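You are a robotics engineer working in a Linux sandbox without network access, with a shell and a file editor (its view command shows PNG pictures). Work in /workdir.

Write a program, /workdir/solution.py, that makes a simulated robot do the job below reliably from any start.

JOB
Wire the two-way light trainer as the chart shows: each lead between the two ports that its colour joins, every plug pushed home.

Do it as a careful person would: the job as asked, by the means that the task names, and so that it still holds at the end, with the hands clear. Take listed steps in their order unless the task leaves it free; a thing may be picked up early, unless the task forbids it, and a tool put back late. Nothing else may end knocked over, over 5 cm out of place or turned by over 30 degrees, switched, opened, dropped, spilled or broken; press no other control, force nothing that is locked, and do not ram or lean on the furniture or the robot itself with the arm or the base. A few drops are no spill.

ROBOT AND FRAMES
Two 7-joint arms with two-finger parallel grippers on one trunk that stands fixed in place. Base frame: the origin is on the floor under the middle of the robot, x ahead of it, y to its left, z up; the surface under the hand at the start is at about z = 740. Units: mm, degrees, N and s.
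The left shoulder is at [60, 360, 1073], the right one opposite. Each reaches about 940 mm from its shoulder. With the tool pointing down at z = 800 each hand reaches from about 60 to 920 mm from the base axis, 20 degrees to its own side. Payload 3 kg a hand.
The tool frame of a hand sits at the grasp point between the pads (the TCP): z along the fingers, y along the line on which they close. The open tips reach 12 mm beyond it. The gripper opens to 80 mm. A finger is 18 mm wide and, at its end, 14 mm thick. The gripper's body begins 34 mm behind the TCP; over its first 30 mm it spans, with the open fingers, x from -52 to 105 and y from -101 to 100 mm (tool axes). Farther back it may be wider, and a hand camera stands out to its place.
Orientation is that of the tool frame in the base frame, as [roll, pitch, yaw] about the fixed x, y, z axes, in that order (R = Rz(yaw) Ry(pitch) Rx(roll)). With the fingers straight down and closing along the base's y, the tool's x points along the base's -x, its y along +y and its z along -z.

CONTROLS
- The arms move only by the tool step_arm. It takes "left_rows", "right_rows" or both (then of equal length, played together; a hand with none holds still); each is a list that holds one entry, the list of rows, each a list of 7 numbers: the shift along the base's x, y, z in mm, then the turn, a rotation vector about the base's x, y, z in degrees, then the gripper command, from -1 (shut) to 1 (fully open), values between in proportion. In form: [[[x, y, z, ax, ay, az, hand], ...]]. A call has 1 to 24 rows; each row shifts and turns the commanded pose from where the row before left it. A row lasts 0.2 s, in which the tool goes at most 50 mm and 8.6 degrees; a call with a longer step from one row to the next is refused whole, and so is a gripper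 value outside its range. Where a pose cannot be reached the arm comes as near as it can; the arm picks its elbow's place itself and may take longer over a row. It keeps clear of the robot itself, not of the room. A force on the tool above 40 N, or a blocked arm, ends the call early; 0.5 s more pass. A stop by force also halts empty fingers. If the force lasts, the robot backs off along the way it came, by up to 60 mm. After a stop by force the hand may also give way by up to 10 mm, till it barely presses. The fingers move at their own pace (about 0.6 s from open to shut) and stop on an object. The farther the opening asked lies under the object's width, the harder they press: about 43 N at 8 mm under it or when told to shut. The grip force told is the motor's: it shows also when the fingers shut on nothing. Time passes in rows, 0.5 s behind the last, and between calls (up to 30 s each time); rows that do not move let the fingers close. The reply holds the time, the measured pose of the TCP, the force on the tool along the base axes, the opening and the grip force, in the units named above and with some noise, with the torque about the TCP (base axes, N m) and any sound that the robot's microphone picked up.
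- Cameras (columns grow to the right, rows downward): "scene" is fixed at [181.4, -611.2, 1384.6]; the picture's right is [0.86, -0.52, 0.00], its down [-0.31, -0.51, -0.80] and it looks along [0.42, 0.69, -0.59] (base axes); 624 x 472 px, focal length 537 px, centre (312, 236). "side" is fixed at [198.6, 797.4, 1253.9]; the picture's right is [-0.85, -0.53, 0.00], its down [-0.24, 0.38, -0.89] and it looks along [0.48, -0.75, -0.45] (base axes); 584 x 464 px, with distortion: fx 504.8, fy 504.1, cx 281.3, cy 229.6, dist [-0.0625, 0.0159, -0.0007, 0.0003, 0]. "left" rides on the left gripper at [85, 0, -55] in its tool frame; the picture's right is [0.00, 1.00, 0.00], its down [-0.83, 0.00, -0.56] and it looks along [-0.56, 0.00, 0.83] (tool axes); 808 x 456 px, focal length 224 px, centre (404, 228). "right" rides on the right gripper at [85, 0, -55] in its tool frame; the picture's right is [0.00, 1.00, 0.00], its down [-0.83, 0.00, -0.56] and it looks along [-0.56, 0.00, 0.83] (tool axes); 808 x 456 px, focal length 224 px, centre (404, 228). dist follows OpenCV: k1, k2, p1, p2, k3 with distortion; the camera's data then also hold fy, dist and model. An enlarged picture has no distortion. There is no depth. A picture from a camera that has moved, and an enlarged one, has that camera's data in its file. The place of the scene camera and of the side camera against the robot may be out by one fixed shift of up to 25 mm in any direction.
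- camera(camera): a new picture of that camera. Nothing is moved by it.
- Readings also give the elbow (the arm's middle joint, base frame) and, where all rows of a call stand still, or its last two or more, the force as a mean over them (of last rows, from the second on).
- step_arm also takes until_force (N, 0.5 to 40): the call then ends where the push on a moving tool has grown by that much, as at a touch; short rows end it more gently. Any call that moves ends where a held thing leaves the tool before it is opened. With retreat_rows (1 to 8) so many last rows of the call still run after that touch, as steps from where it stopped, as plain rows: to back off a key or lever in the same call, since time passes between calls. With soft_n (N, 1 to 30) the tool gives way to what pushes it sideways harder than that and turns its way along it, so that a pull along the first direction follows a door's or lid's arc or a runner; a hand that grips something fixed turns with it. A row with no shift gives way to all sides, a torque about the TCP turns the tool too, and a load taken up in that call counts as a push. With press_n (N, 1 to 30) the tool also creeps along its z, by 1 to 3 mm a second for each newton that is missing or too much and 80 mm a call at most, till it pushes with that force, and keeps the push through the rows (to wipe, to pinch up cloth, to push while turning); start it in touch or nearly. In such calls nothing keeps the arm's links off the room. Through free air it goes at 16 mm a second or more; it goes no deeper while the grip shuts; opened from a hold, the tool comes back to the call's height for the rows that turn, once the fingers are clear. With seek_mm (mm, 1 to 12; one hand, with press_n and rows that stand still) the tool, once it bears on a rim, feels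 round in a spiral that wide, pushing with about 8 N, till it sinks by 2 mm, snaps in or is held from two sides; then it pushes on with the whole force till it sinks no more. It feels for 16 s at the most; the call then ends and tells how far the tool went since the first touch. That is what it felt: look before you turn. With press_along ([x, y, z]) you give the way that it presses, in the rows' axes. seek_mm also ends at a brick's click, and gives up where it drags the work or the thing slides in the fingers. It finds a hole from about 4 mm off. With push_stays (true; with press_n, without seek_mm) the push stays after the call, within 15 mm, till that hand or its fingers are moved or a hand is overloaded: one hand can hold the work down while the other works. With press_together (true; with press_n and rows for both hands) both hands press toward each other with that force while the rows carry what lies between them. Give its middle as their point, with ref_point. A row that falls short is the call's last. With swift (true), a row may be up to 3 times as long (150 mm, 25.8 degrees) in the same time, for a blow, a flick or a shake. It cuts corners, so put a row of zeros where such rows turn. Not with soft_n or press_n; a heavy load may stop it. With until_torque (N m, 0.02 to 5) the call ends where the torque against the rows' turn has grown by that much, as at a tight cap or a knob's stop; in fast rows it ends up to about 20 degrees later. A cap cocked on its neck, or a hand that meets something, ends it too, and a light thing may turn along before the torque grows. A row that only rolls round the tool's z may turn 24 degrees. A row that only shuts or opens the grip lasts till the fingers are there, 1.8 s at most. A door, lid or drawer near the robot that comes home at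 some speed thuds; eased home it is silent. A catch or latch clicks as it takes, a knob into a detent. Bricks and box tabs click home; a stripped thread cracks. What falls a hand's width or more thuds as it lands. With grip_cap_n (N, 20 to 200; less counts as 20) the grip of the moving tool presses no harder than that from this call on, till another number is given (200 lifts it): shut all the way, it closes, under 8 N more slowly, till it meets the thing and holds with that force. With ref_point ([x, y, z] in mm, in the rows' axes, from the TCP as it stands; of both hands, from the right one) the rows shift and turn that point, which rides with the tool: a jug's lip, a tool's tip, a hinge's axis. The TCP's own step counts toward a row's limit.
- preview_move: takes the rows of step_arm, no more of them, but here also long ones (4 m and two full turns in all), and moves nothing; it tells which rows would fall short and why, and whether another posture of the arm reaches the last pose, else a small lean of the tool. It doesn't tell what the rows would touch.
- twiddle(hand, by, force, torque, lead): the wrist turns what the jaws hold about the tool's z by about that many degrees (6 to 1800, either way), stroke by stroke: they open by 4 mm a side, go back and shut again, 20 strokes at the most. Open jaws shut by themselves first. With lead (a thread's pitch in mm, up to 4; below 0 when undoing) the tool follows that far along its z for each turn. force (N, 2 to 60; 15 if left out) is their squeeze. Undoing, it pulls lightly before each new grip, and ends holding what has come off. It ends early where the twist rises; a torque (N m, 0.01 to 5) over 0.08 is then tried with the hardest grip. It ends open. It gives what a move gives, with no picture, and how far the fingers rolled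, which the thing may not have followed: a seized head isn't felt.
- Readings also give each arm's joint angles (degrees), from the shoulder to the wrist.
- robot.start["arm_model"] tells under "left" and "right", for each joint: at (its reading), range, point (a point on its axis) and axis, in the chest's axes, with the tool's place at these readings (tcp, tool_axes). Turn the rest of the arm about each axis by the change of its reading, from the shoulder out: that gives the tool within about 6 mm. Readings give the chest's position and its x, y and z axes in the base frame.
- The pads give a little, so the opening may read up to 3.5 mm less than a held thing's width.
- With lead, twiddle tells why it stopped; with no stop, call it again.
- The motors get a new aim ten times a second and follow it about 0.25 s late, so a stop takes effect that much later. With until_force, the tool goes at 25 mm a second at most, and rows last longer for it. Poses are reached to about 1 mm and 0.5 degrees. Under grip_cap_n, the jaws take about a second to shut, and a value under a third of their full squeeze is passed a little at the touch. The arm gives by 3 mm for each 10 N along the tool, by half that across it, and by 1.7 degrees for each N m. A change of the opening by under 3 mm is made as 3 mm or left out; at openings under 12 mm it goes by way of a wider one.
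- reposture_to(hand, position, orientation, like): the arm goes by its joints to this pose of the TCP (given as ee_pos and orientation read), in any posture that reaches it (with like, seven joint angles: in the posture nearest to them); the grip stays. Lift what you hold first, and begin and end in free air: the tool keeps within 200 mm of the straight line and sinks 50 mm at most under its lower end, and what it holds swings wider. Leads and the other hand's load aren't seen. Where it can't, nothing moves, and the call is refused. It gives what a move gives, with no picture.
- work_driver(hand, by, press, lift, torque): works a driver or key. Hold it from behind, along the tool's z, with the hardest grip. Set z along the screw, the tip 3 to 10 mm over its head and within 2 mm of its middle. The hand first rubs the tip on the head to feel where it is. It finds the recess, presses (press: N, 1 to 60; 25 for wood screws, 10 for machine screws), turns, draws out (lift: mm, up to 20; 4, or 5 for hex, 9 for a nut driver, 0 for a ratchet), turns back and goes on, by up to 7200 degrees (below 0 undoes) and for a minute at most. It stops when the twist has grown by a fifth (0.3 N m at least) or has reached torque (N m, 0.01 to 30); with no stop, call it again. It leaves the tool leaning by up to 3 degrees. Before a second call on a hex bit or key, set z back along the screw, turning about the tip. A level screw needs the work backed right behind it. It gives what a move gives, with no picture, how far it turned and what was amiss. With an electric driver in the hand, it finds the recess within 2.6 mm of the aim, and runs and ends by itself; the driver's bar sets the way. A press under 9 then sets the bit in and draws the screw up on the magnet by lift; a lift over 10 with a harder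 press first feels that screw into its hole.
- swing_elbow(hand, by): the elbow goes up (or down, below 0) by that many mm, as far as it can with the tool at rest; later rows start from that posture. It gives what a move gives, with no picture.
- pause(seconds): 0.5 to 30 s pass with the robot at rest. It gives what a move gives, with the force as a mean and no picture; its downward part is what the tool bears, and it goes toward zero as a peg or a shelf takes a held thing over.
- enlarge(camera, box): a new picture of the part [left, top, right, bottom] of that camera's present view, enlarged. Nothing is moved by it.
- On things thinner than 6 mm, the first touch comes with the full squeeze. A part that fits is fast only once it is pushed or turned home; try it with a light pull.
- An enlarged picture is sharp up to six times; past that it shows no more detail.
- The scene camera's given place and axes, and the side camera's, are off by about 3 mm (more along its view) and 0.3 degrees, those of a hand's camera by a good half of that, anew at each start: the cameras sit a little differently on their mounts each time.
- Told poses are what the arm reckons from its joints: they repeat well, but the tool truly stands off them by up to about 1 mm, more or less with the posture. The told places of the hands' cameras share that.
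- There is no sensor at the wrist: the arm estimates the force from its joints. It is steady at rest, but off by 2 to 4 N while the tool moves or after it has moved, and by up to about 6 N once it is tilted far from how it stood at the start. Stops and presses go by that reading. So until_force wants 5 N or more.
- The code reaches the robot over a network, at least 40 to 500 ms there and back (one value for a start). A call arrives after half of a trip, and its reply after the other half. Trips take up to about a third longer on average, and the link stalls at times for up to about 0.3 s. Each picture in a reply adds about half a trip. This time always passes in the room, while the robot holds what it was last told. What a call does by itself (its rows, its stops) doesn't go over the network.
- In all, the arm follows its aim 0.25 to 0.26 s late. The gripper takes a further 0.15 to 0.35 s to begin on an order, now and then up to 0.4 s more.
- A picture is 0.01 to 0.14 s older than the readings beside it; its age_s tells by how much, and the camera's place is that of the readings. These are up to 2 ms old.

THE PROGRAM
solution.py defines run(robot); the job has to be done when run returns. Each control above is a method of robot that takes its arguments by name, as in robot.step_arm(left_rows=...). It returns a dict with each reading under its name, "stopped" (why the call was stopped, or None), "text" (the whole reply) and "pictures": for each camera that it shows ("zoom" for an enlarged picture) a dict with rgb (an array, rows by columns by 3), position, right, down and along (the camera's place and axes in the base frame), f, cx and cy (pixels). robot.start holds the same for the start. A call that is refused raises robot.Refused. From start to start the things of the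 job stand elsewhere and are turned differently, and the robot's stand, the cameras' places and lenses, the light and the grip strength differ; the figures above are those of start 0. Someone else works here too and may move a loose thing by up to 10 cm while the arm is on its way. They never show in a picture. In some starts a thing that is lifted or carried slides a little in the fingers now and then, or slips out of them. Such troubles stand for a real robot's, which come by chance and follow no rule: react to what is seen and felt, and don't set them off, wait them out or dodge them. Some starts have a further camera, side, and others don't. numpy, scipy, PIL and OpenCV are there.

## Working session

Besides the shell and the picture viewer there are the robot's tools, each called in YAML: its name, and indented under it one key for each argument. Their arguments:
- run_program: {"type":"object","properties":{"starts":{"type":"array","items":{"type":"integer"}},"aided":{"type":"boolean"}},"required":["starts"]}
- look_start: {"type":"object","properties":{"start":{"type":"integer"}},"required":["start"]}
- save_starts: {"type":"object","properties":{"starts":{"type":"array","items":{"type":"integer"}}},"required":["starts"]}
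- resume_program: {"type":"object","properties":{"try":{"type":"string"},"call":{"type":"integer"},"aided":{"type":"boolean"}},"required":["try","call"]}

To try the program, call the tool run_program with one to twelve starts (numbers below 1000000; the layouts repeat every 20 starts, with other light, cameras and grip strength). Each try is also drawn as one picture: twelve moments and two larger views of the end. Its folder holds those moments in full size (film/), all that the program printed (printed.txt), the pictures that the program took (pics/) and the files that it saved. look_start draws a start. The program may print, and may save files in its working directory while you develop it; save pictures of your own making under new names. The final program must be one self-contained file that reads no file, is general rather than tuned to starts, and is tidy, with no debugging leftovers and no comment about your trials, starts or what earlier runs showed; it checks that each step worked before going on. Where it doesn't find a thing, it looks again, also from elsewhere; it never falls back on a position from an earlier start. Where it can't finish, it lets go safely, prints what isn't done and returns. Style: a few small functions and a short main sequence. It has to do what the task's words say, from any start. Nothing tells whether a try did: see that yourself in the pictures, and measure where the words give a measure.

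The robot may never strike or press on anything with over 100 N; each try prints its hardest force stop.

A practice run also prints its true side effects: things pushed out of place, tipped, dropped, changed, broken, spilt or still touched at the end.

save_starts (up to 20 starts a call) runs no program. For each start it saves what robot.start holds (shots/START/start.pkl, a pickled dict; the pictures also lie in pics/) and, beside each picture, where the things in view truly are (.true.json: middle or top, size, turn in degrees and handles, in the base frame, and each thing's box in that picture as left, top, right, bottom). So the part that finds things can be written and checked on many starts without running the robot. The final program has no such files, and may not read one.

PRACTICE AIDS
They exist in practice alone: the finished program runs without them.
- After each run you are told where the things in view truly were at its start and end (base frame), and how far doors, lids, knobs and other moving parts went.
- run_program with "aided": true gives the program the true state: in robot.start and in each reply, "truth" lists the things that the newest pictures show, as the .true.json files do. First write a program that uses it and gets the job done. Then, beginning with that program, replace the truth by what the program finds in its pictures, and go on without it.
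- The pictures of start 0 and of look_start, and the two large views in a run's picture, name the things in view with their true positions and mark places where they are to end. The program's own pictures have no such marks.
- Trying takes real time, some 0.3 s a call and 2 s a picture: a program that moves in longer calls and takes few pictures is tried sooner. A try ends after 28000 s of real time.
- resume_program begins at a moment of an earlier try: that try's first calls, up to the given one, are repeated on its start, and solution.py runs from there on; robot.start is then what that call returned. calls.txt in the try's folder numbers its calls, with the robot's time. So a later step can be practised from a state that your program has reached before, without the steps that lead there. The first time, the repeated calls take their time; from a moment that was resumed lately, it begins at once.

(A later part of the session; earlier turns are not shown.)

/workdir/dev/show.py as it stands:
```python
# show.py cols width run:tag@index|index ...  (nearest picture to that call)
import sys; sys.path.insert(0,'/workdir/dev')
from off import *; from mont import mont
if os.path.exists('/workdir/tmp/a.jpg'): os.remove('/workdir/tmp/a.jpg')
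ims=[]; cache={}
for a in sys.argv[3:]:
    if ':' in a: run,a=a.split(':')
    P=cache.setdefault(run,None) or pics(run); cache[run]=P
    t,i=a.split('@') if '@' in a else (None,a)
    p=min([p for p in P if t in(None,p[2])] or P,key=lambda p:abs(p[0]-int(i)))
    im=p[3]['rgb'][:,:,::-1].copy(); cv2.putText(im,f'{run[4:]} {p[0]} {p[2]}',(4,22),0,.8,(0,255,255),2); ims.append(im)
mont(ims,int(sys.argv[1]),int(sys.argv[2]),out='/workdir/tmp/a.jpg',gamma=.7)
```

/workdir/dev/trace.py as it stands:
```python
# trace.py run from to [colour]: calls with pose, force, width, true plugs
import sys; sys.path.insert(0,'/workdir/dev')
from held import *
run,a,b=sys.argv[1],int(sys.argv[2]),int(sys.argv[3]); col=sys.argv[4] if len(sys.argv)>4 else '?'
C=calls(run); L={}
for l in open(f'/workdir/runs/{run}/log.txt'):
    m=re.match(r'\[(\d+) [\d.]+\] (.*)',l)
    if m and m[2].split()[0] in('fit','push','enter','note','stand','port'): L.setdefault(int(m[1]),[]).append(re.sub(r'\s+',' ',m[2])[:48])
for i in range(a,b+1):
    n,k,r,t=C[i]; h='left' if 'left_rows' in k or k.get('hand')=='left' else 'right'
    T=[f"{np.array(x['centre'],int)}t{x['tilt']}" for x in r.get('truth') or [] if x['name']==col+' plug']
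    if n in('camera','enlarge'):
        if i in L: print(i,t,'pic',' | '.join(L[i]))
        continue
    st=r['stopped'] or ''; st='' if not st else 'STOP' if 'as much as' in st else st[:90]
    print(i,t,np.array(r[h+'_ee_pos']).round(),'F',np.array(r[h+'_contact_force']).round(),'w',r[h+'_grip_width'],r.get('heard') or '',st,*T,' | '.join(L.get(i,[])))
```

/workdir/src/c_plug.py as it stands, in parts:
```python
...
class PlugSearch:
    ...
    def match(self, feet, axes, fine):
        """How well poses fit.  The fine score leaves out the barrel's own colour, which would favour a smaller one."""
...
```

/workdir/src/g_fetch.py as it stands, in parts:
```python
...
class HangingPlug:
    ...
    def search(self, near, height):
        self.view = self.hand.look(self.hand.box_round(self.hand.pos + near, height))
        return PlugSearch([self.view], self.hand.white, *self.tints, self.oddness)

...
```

```bash
cd /workdir && python3 - <<'E'
import glob,re
from collections import Counter
for f in sorted(glob.glob('runs/025_*/log.txt')+glob.glob('runs/027_*/log.txt')+glob.glob('runs/029_*/log.txt')+glob.glob('runs/038_*/log.txt')):
    fits=[];name=''
    for l in open(f):
        m=re.match(r'\[(\d+) ([\d.]+)\] (\w+) (.*)',l)
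        if not m: continue
        if m[3]=='MOVE': name=m[4][:32]
        if m[3]=='fit': fits.append(m[4].split()[0][0]+re.search(r'\] ([\d.]+)',m[4])[1])
        if m[3]=='enter':
            if fits and all(x[0]=='F' for x in fits): print(f.split('/')[1],m[1],name,fits,m[4].split()[0])
            fits=[]
E
```

```text
025_start32 399 SUPPLY L - FUSE IN left [22  9   ['F0.36', 'F0.45', 'F0.35'] 7.79
029_start6 266 LAMP L - UPSTAIRS COM right [28  ['F0.47', 'F0.48', 'F0.44'] 6.80
029_start6 297 LAMP L - UPSTAIRS COM right [28  ['F0.43', 'F0.41', 'F0.42'] 6.71
029_start6 328 LAMP L - UPSTAIRS COM right [28  ['F0.42', 'F0.43', 'F0.41'] 6.99
029_start6 359 LAMP L - UPSTAIRS COM right [28  ['F0.39', 'F0.41', 'F0.42'] 7.79
029_start6 391 LAMP L - UPSTAIRS COM right [28  ['F0.39', 'F0.42', 'F0.43'] 6.49
029_start6 424 LAMP L - UPSTAIRS COM right [28  ['F0.41', 'F0.41', 'F0.40'] 6.70
029_start6 455 LAMP L - UPSTAIRS COM right [28  ['F0.39', 'F0.39', 'F0.38'] 6.90
029_start6 486 LAMP L - UPSTAIRS COM right [28  ['F0.42', 'F0.42', 'F0.38'] 6.91
029_start6 517 LAMP L - UPSTAIRS COM right [28  ['F0.41', 'F0.39', 'F0.38'] 7.38
029_start6 549 LAMP L - UPSTAIRS COM right [28  ['F0.40', 'F0.45', 'F0.39'] 7.29
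029_start6 581 LAMP L - UPSTAIRS COM right [28  ['F0.40', 'F0.41', 'F0.35'] 7.19
029_start6 616 LAMP L - UPSTAIRS COM right [28  ['F0.42', 'F0.46', 'F0.44'] 8.00
```

```bash
cd /workdir && awk -F'[][ ]' '$2>=140 && $2<=330' runs/038_start5/log.txt | cut -c1-170 | grep -v follow | head -70; python3 dev/trace.py 038_start5 150 185 blue | cut -c1-200
```

```text
[143 331.5] MOVE SUPPLY N - LAMP N left [13  1  3] [  36.  -79.    4. -136.  -28.   80.]
[150 342.0] grip 11.20 [ 0.9 -0.6  0.8]
[153 356.6] carried 11.20 [ 0.6 -1.9 -0.2] [ 19.2  46.4  13.6  74.2 -14.4  63.4 -43.1]
[153 356.6] note DROP 19 19 [709.7  14.4 904.4]
[161 369.4] note trouble dropped on purpose
[165 376.4] rack [701.49 204.26   0.  ] 0.44
[170 386.8] rack [ 702.01 -396.45   -0.  ] 0.42
[172 390.5] note stands [-2.2 -0.6  0. ] 0.69 True True
[172 390.5] MOVE SUPPLY N - LAMP N left [ 3  1 18] [  48. -223.    4. -158.   -0.   40.]
[186 421.6] note trouble the fingers did not get down to the plug
[190 427.7] rack [701.26 203.88   0.  ] 0.44
[195 439.5] rack [ 701.73 -396.35   -0.01] 0.41
[197 443.1] note stands [-2.  -0.6  0. ] 0.69 True True
[197 443.1] MOVE SUPPLY N - LAMP N left [ 3  1 18] [-132. -223.    4. -158.   -0.   40.]
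[201 455.4] straight [  27.8   49.1    1.3   44.6   -4.6   85.5 -103.5] None
[213 483.1] note trouble the fingers did not get down to the plug
[217 491.6] rack [701.52 204.33   0.  ] 0.43
[222 502.0] rack [ 701.74 -396.65   -0.01] 0.42
[224 505.6] note stands [-1.8 -0.6  0. ] 0.69 True True
[224 505.6] MOVE SUPPLY N - LAMP N left [ 3  1 18] [-228. -223.    4. -158.   -0.   40.]
[234 531.6] note trouble the hand did not get to the plug
[239 542.7] rack [701.42 204.3    0.  ] 0.43
[244 553.2] rack [ 701.78 -396.58   -0.01] 0.41
[246 556.8] note stands [-2.2 -0.4  0. ] 0.69 True True
[246 556.8] MOVE SUPPLY N - LAMP N left [ 3  1 18] [ -60. -223.    4. -158.   -0.   40.]
[260 587.5] note trouble the fingers did not get down to the plug
[264 593.9] rack [701.42 204.3    0.  ] 0.43
[269 604.5] rack [ 702.02 -396.5    -0.  ] 0.42
[271 608.0] note stands [-2.6 -0.8  0. ] 0.70 True True
[271 608.0] MOVE SUPPLY N - LAMP N right [ 3 13 25] [ 124.  -73.    4. -184.   -0.   40.]
[274 617.4] straight [  21.6   34.    -3.    70.1   -2.3   75.3 -104. ] None
[284 636.6] note caught [ 21.3 -34.1  46.5] [-3.  -0.2 -1.3]
[290 652.0] note trouble the fingers did not get down to the plug
[295 664.0] rack [701.29 204.03   0.  ] 0.43
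[300 674.7] rack [ 701.98 -396.35   -0.  ] 0.42
[302 678.0] note stands [-2.2 -0.2  0. ] 0.69 True True
[302 678.0] MOVE SUPPLY N - LAMP N right [ 3 13 25] [ -56.  -73.    4. -184.   -0.   40.]
[315 706.3] note trouble the fingers did not get down to the plug
[320 717.0] rack [701.48 204.31   0.  ] 0.44
[325 727.4] rack [ 701.08 -396.07    0.  ] 0.42
[327 731.0] note stands [-1.4 -0.6  0. ] 0.69 True True
150 open [ 586. -164.  809.] F [ 1. -1.  1.] w 11.2   [704 -61 791]t0 [ 586 -165  791]t0 
151 pull [ 586. -164.  840.] F [ 1.  0. -3.] w 11.2 pop  [704 -61 791]t0 [ 586 -164  823]t0 
152 carry [676.  -3. 905.] F [ 0. -0. -1.] w 11.2   [704 -61 791]t0 [676  -4 887]t1 
153 carry [710.  14. 904.] F [ 1. -2. -0.] w 11.2   [704 -61 791]t0 [710  14 887]t0 note DROP 19 19 [709.7 14.4 904.4]
154 carry [710.  14. 904.] F [ 1. -2. -0.] w 40.3   [704 -61 791]t0 [659  40 814]t17 
155 carry [710.  14. 904.] F [ 0. -2. -0.] w 40.3   [704 -61 791]t0 [662  36 813]t20 
156 carry [710.  14. 904.] F [ 1. -2. -0.] w 2.5   [704 -61 791]t0 [708  53 812]t18 
157 carry [710.  14. 904.] F [ 1. -2. -0.] w 24.4   [704 -61 791]t0 [686  44 811]t21 
158 release [710.  14. 909.] F [ 1. -1. -3.] w 24.4   [704 -61 791]t0 [681  44 818]t22 
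159 release [702.  53. 914.] F [ 0.  0. -2.] w 24.4   [704 -61 791]t1 [672  73 804]t36 
160 release [701.  53. 940.] F [ 1. -0. -2.] w 24.4   [704 -61 791]t1 [672  73 804]t36 
161 after pic note trouble dropped on purpose
162 again [ 640.  -93. 1038.] F [1. 0. 0.] w 24.4   [704 -61 791]t1 [672  73 804]t36 
164 rack [ 687.  149. 1003.] F [ 0. -1. -0.] w 24.4   [704 -61 791]t1 [672  73 804]t36 
166 rack [ 429.  430. 1060.] F [ 1. -2. -0.] w 24.4   [704 -61 791]t1 [672  73 804]t36 
167 again [ 638.  -94. 1037.] F [-1. -0.  1.] w 24.4   [704 -61 791]t1 [672  73 804]t36 
169 rack [ 689. -334. 1003.] F [-0. -0. -0.] w 24.4   [704 -61 791]t1 [672  73 804]t36 
171 stands [639. -93. 959.] F [ 1. -2.  1.] w 24.4   [704 -61 791]t1 [672  73 804]t36 
172 stands pic note stands [-2.2 -0.6 0. ] 0.69 True True
173 stands [ 430. -430. 1061.] F [1. 0. 0.] w 24.4   [704 -61 791]t1 [672  73 804]t36 
174 pre [ 651. -120.  984.] F [-0. -1.  0.] w 24.4   [704 -61 791]t1 [672  73 804]t36 
175 pre [ 650. -121.  841.] F [ 1. -0. -0.] w 24.4   [704 -61 791]t1 [672  73 804]t36 
176 pre [678. -91. 841.] F [ 1. -1. -0.] w 24.4   [704 -61 791]t1 [672  73 804]t36 
178 grasp [689. -80. 837.] F [-3. -5.  4.] w 24.4  STOP [704 -61 791]t0 [676  76 802]t44 
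180 open [689. -80. 836.] F [-5. -6.  3.] w 24.4   [704 -61 791]t0 [676  76 802]t44 
181 release [690. -77. 838.] F [-3. -6.  0.] w 24.6   [704 -61 791]t0 [675  76 802]t42 
182 release [691. -75. 841.] F [ 0. -2. -1.] w 24.4   [704 -61 791]t0 [670  73 804]t37 
183 release [ 664. -104.  847.] F [ 1.  1. -1.] w 24.4   [704 -61 791]t0 [650  56 786]t90 
184 release [ 664. -103.  905.] F [ 2.  0. -3.] w 24.4   [704 -61 791]t0 [650  56 786]t90 
185 release [ 664. -104.  942.] F [ 1.  0. -2.] w 24.4   [704 -61 791]t0 [650  56 786]t90 
```

```bash
cd /workdir && python3 dev/show.py 2 800 038_start5:172 177 179 206 253 308 && ls runs/038_start5/film | head -20
```

```text
00_0s.png
01_27s.png
02_79s.png
03_112s.png
04_145s.png
05_194s.png
06_234s.png
07_296s.png
08_376s.png
09_474s.png
10_594s.png
11_731s.png
```

View /workdir/tmp/a.jpg

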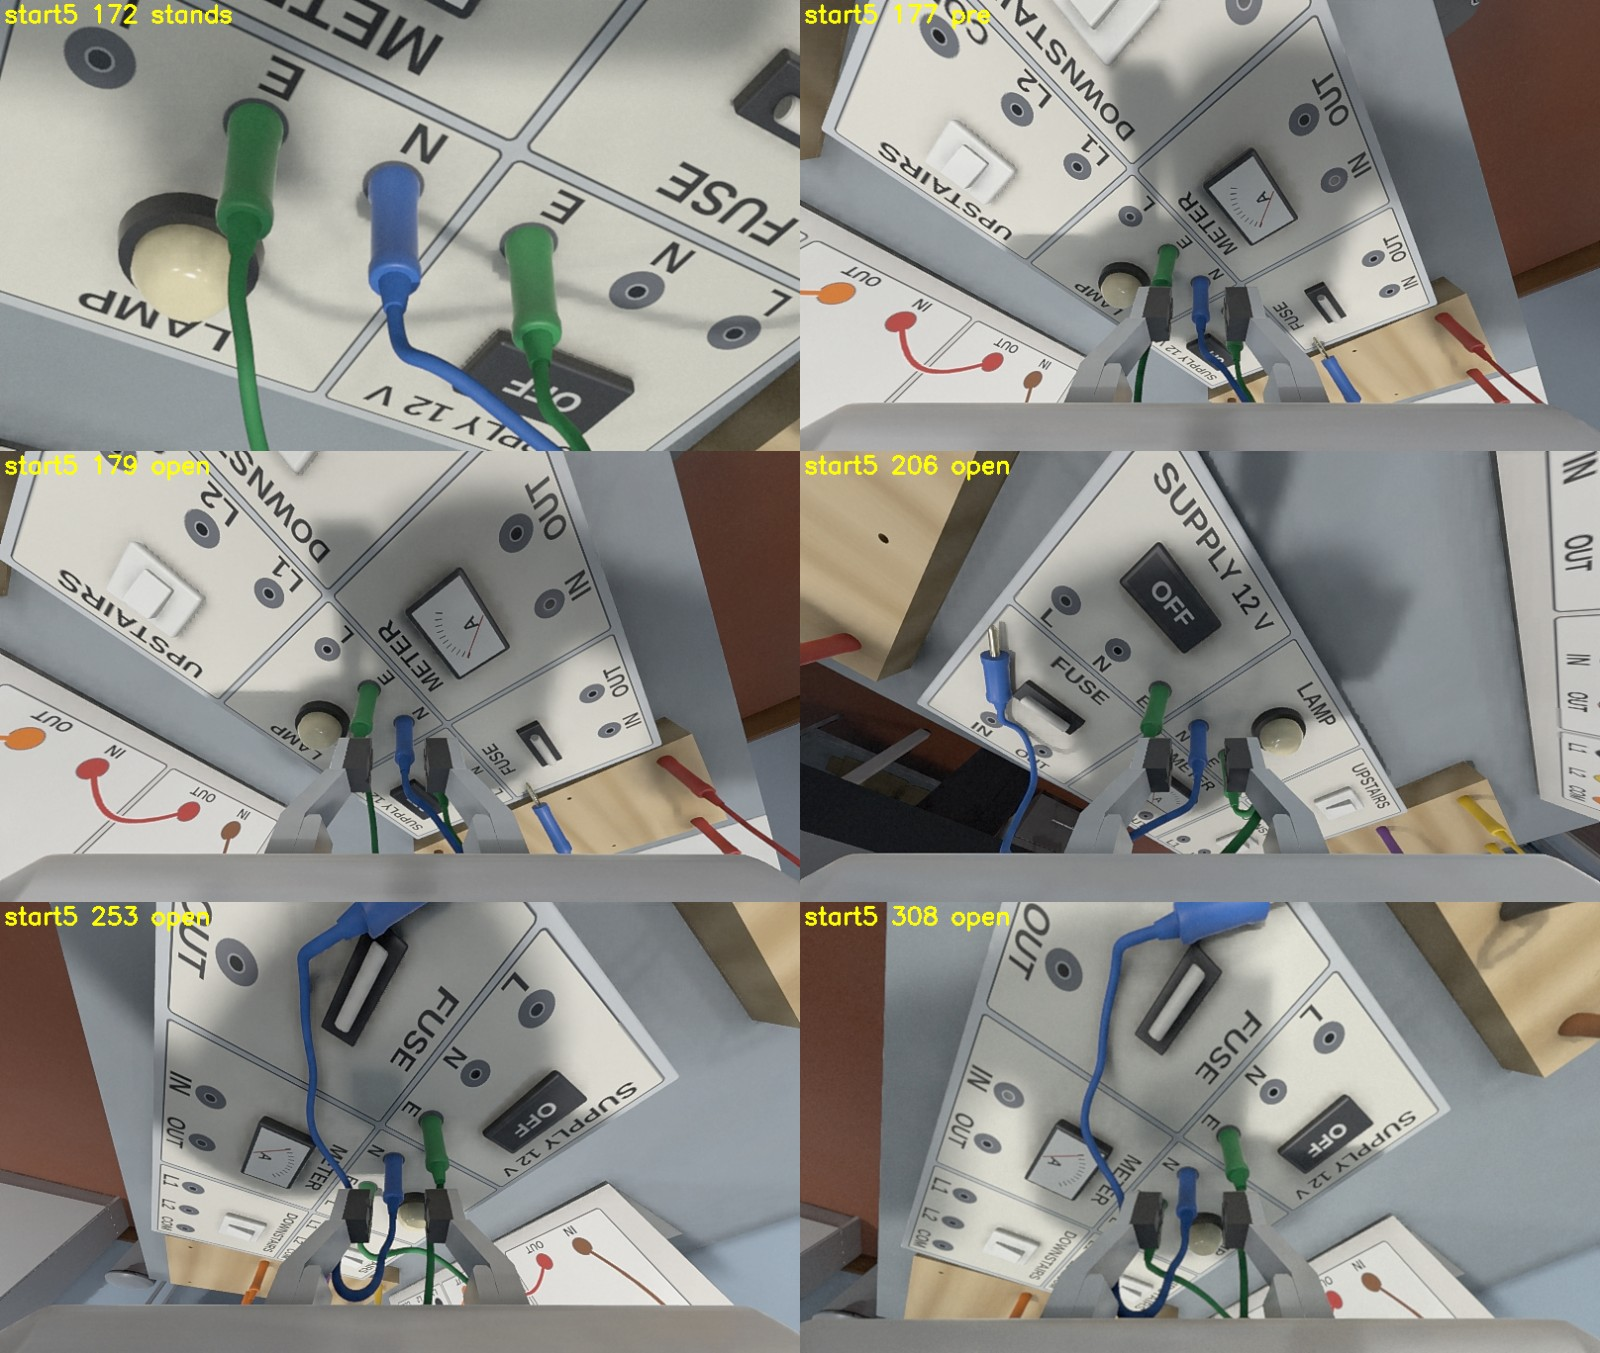

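```bash
cd /workdir && grep -H "trouble" runs/025_*/log.txt runs/027_*/log.txt runs/029_*/log.txt runs/038_*/log.txt | grep -v purpose | cut -c6-140; grep -n "MOVE" runs/038_start3/log.txt | cut -c1-140; cat dev/plan_test.py
```

```text
025_start21/log.txt:[382 936.8] note trouble the plug was not seen where it was
025_start21/log.txt:[543 1327.9] note trouble the fingers did not get down to the plug
025_start21/log.txt:[627 1521.5] note trouble the hand did not get to the plug
025_start28/log.txt:[402 938.7] note trouble the plug is not between the fingers
025_start30/log.txt:[427 894.5] note trouble the plug was not seen where it was
025_start32/log.txt:[408 1014.2] note trouble the plug is not between the fingers
025_start32/log.txt:[501 1240.4] note trouble the plug was not seen where it was
025_start35/log.txt:[270 600.6] note trouble the plug had to go back
025_start35/log.txt:[292 653.5] note trouble the plug is not between the fingers
025_start35/log.txt:[314 709.1] note trouble the plug is not between the fingers
025_start35/log.txt:[335 763.6] note trouble the plug is not between the fingers
025_start35/log.txt:[357 817.0] note trouble the plug is not between the fingers
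025_start35/log.txt:[571 1274.5] note trouble the plug was not seen where it was
025_start38/log.txt:[356 782.4] note trouble the plug was not seen where it was
025_start39/log.txt:[110 284.4] note trouble the plug is not between the fingers
025_start39/log.txt:[302 721.5] note trouble the plug was not seen where it was
027_start14/log.txt:[569 1291.5] note trouble the fingers did not get down to the plug
027_start14/log.txt:[613 1394.1] note trouble the fingers did not get down to the plug
027_start14/log.txt:[645 1469.1] note trouble the fingers did not get down to the plug
027_start30/log.txt:[380 767.0] note trouble the plug slipped out of the fingers
027_start34/log.txt:[537 1149.0] note trouble the fingers did not get down to the plug
027_start34/log.txt:[569 1218.3] note trouble the fingers did not get down to the plug
027_start38/log.txt:[592 1229.5] note trouble the fingers did not get down to the plug
027_start38/log.txt:[622 1286.0] note trouble the fingers did not get down to the plug
027_start39/log.txt:[229 527.0] note trouble the plug slipped out of the fingers
029_start11/log.txt:[329 777.1] note trouble the plug had to go back
029_start11/log.txt:[353 838.0] note trouble the fingers did not shut on the plug
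029_start11/log.txt:[379 905.2] note trouble the fingers did not shut on the plug
029_start11/log.txt:[403 970.4] note trouble the fingers did not shut on the plug
029_start11/log.txt:[429 1037.5] note trouble the fingers did not shut on the plug
029_start6/log.txt:[625 1108.8] note trouble the plug had to go back
029_start6/log.txt:[651 1177.7] note trouble the fingers did not shut on the plug
029_start6/log.txt:[677 1245.9] note trouble the fingers did not shut on the plug
029_start6/log.txt:[701 1314.4] note trouble the fingers did not shut on the plug
029_start6/log.txt:[726 1382.5] note trouble the fingers did not shut on the plug
029_start7/log.txt:[444 1093.8] note trouble the hand did not get to the plug
038_start3/log.txt:[289 743.8] note trouble the fallen plug did not go into the rack
038_start3/log.txt:[327 825.8] note trouble the fingers did not get down to the plug
038_start5/log.txt:[186 421.6] note trouble the fingers did not get down to the plug
038_start5/log.txt:[213 483.1] note trouble the fingers did not get down to the plug
038_start5/log.txt:[234 531.6] note trouble the hand did not get to the plug
038_start5/log.txt:[260 587.5] note trouble the fingers did not get down to the plug
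038_start5/log.txt:[290 652.0] note trouble the fingers did not get down to the plug
038_start5/log.txt:[315 706.3] note trouble the fingers did not get down to the plug
8:[25 46.4] MOVE SUPPLY N - LAMP N right [24 13 25] [  81.  -69.    4. -191.   -0.   40.]
19:[54 147.0] MOVE SUPPLY N - LAMP N right [25 13 25] [  84.  -69.    4. -190.   -0.   80.]
36:[104 276.9] MOVE SUPPLY N - LAMP N right [25  3 13] [ 60. 210.   4. 141. 132.  80.]
45:[130 336.8] MOVE SUPPLY E - LAMP E left [19  2 18] [ -91. -222.    4. -159.   -0.   40.]
54:[159 405.5] MOVE SUPPLY E - LAMP E left [18  4  2] [-91.  73.   4. 154. 145.  80.]
66:[190 468.8] MOVE SUPPLY E - LAMP E left [ 2  2 18] [-186. -222.    4. -159.   -0.   40.]
102:[311 792.2] MOVE SUPPLY E - LAMP E right [ 2 14 25] [ 117.  -61.    4. -192.   -0.   80.]
111:[340 855.8] MOVE SUPPLY E - LAMP E left [ 2  2 18] [-102. -222.    4. -159.   -0.   40.]
import sys,time,json; sys.path.insert(0,'dev')
from off import *
g=src(); globals().update(g); costs=[]; g['dlog']=lambda *a:costs.append(np.round(a[1:],1))
L=pickle.load(open('dev/layouts.pkl','rb'))
class R: start=pickle.load(open('shots/0/start.pkl','rb'))
hands=[Hand(R,n) for n in('left','right')]
W=dict(red=(10,11),green=(2,4),black=(6,13),brown=(0,9),blue=(1,3),orange=(12,15),purple=(5,8),yellow=(7,14))
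SH='SL SN SE LN LE LL U1 U2 UC FI FO MI MO D1 D2 DC'.split()+['r']*16
def bench(s):
    l=L[s]; leads=[Lead(p,(16+2*i,17+2*i),n) for i,(n,p) in enumerate(W.items())]
    return Bench(hands,l['trainer'],None,[np.array([l['x0']+127.5,l['yc']+k*300,762,0]) for k in(1,-1)],np.r_[l['chart'][:3],np.degrees(l['chart'][3]),30,0],leads)
def hook(P,m):
    out=[]
    for hole,yaw in((m.source,m.pick_yaw),(m.target,m.place_yaw)):
        pts=P.holes[hole]+GRIP_HEIGHT*UP+np.array([0,.5,1])[:,None]*40*(0.75*UP-heading(yaw))
        gap,above=P.gaps_to_arches(pts+NOSE@tool_axes(yaw,m.lean)); out.append((ramp(gap,65,25)*ramp(above,-10,20)).max())
    return max(out)
if __name__=='__main__':
  for s in map(int,sys.argv[2:]):
    b=bench(s); t0=time.time(); out=[]; n=0; H=0
    O=best_order(b); tot=costs[-1]
    for lead,goal in O:
        P=Planner(b,lead)
        c,M=P.walk(goal,lead.twist); costs.append(c); lead.twist=M[-1].twist if M else 0
        n+=len(M); lead.holes=goal; H+=sum(hook(P,m) for m in M)
        ask=lambda m,h,y:wrap(bearing(P.holes[m.anchor]-P.holes[h])-y)
        if sys.argv[1]=='v': out.append(f'\n  {lead.colour} {costs[-1]-4*len(M):.1f}: '+' | '.join(f'{m.hand.name[0]} {SH[m.source]}>{SH[m.target]} y{m.pick_yaw:.0f}>{m.place_yaw:.0f} a{ask(m,m.source,m.pick_yaw):.0f}>{ask(m,m.target,m.place_yaw):.0f} l{m.lean:.0f} s{m.swing:.0f} t{m.twist:.0f} R{m.run_up:.0f}/{np.linalg.norm((P.holes[m.anchor]-P.holes[m.source])[:2]):.0f} h{hook(P,m):.1f}' for m in M))
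        else: out.append(f'{lead.colour[:3]}{len(M)}:{costs[-1]-4*len(M):.1f}')
    print(s,n,tot,f'{time.time()-t0:.0f}s hook {H:.1f}',*out,flush=True)
```

```bash
cd /workdir && python3 dev/trace.py 029_start7 428 442 | cut -c1-200; grep MOVE runs/029_start7/log.txt | tail -4;  python3 dev/trace.py 029_start11 300 325 purple | cut -c1-200; awk -F'[][ ]' '$2>=285 && $2<=330' runs/029_start11/log.txt | grep -E "MOVE|note" | cut -c1-170
```

```text
428 search [ 731.  173. 1008.] F [ 0. -0. -2.] w 24.5   
430 search [ 740.  125. 1000.] F [ 0. -1.  0.] w 24.5   
432 search [ 432.  430. 1061.] F [ 0. -0. -1.] w 24.5   
433 pre [ 472.  118. 1004.] F [-2. -4. -1.] w 27.0   
434 pre [488. 306. 986.] F [ -1. -12.  -2.] w 27.0   
435 pre [488. 308. 974.] F [-2. -2. -2.] w 27.0  stopped in row 4 (right hand): the force on the tool passed its limit at 40 N (the reading 
436 pre [488. 307. 977.] F [-1. -1. -0.] w 23.9   
437 release [488. 307. 981.] F [-2. -2. -2.] w 23.9   
438 release [490. 312. 982.] F [-2. -4. -0.] w 23.9  STOP 
439 release [489. 312. 980.] F [-0. -3. -1.] w 23.9  STOP note caught [ 1.4 4.6 -0.8] [-0.2 -3.1 -1. ]
441 caught [489. 312. 980.] F [-0. -3. -1.] w 23.9   
442 caught [488. 307. 986.] F [-1. -3. -2.] w 23.9   
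[405 1007.9] MOVE SUPPLY L - FUSE IN left [23  0 22] [-95.  29.   4. 143.   0.  40.]
[431 1066.0] MOVE FUSE OUT - METER IN right [17 10 16] [ 252.  101.   11. -152.   -0.   40.]
[455 1130.0] MOVE FUSE OUT - METER IN left [17 10 16] [-75.  45.   4. 208.   0.  40.]
[484 1204.7] MOVE FUSE OUT - METER IN left [16 11 10] [-91.  39.   4. 139. 148.  80.]
300 release [ 589. -145.  941.] F [ 2. -0.  1.] w 23.7   
302 pre [ 635. -361.  986.] F [ 1. -1. -0.] w 26.7   
303 pre [ 634. -362.  823.] F [-1. -1.  3.] w 26.7   
304 pre [ 639. -320.  823.] F [ 2. -2.  2.] w 26.7   
305 pre pic stand [0. 0.8 0. ] 0.65 True
306 grasp [ 645. -281.  790.] F [ 1. -1.  3.] w 26.7   
308 open [ 645. -281.  791.] F [ 0. -0.  3.] w 10.9   
309 pull [ 645. -281.  822.] F [-0. -0.  0.] w 10.9   
310 carry [ 642. -280.  865.] F [-0.  2. -3.] w 10.7  STOP note tight 0 23 [ -2.84 1.82 -38.71] [-0.2 1.6 -
311 carry [ 639. -278.  871.] F [-1.  1. -4.] w 10.7  STOP note tight 1 23 [ -5.24 2.92 -32.81] [-1.4 0.9 -
312 carry [ 637. -277.  875.] F [-1.  2. -5.] w 10.7  STOP note tight 1 23 [ -6.94 4.72 -28.61] [-1. 1.6 -5 | note back 1
313 first [ 642. -277.  845.] F [-0. -1.  2.] w 10.7   
315 first [ 644. -281.  827.] F [ 1. -1.  0.] w 10.7   
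316 first pic fit True 3.42 [ 1.12 -0.07 -0.75] 0.55 0.09 [-2.
317 higher [ 645. -283.  816.] F [ 0. -1.  2.] w 10.7   
318 enter [ 643. -283.  811.] F [ 1. -1.  1.] w 10.7   
319 enter [ 645. -283.  811.] F [ 1. -2. -1.] w 10.7   
320 enter [ 645. -284.  811.] F [-0. -2.  1.] w 10.7   
321 enter [ 644. -283.  801.] F [ 0. -2.  2.] w 10.7   enter 7.06 [0.09 0.03] [ 0.5 -2.2 1.8]
322 enter [ 644. -284.  792.] F [ 2. -0.  1.] w 10.7   
323 enter [ 644. -283.  792.] F [ 1. -1.  1.] w 23.7   
324 release [ 644. -283.  796.] F [ 1. -1.  0.] w 23.7   
325 release [ 644. -283.  841.] F [-0. -1. -1.] w 23.7   
[301 723.0] MOVE LAMP L - UPSTAIRS COM right [29  5  8] [ 83. 223.   4. 152. 164.  80.]
[310 742.9] note tight 0 23 [ -2.84   1.82 -38.71] [-0.2  1.6 -2.7]
[311 744.5] note tight 1 23 [ -5.24   2.92 -32.81] [-1.4  0.9 -4.1]
[312 746.0] note tight 1 23 [ -6.94   4.72 -28.61] [-1.   1.6 -5.3]
[312 746.0] note back 1
[329 777.1] note trouble the plug had to go back
```

```bash
cd /workdir && python3 dev/show.py 2 800 029_start11:299 307 314 328 ; python3 dev/trace.py 029_start11 325 352 | cut -c1-170; awk -F'[][ ]' '$2>=230 && $2<=302' runs/029_start11/log.txt | grep -E "MOVE|note" | cut -c1-170; ls runs/029_start11/film
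```

```text
325 release [ 644. -283.  841.] F [-0. -1. -1.] w 23.7   
326 release [ 640. -322.  848.] F [ 2. -1.  0.] w 23.7   
327 release [ 640. -322.  906.] F [ 0. -2.  1.] w 23.7   
328 release [ 640. -322.  942.] F [ 1. -0. -0.] w 23.7   
329 after pic note trouble the plug had to go back
330 after [ 430. -430. 1060.] F [ 0. -1.  0.] w 23.7   
331 again [ 545.  -28. 1037.] F [-0.  2.  1.] w 24.3   
333 rack [ 594.  214. 1003.] F [ 1. -0.  1.] w 24.3   
335 rack [ 430.  430. 1060.] F [1. 0. 3.] w 24.3   
336 again [ 545.  -27. 1036.] F [ 1. -1. -0.] w 23.7   
338 rack [ 596. -269. 1001.] F [ 2. -0. -0.] w 23.7   
340 pre [ 697. -342.  985.] F [ 0. -2.  1.] w 26.7   
341 pre [ 697. -342.  824.] F [1. 0. 1.] w 26.7   
342 pre [ 670. -312.  823.] F [ 1. -1.  0.] w 26.7   
343 pre pic stand [4.2 7. 0. ] 0.16 False
344 grasp [ 647. -279.  790.] F [ 2. -0.  1.] w 26.7   
346 open [ 647. -278.  790.] F [ 1. -0.  0.] w 0.0   
347 open [ 647. -278.  790.] F [ 1. -0.  0.] w 24.1   
348 release [ 647. -278.  794.] F [ 1. -1. -0.] w 24.1   
349 release [ 646. -279.  842.] F [0. 0. 0.] w 24.1   
350 release [ 672. -309.  848.] F [ 1. -1. -0.] w 24.1   
351 release [ 672. -309.  906.] F [ 0. -2.  0.] w 24.1   
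352 release [ 672. -309.  942.] F [ 1. -2.  1.] w 24.1   
[241 595.1] MOVE UPSTAIRS L1 - DOWNSTAIRS L1 left [20 13 10] [ -91. -242.   -4. -134. -118.   40.]
[249 618.0] note DROP 10 25 [565.8  62.8 904.7]
[267 651.5] MOVE LAMP L - UPSTAIRS COM right [28  8 29] [  94.  -74.    4. -156.   -0.   40.]
[301 723.0] MOVE LAMP L - UPSTAIRS COM right [29  5  8] [ 83. 223.   4. 152. 164.  80.]
00_0s.png
01_44s.png
02_120s.png
03_158s.png
04_229s.png
05_325s.png
06_453s.png
07_628s.png
08_868s.png
09_1018s.png
10_1197s.png
11_1335s.png
```

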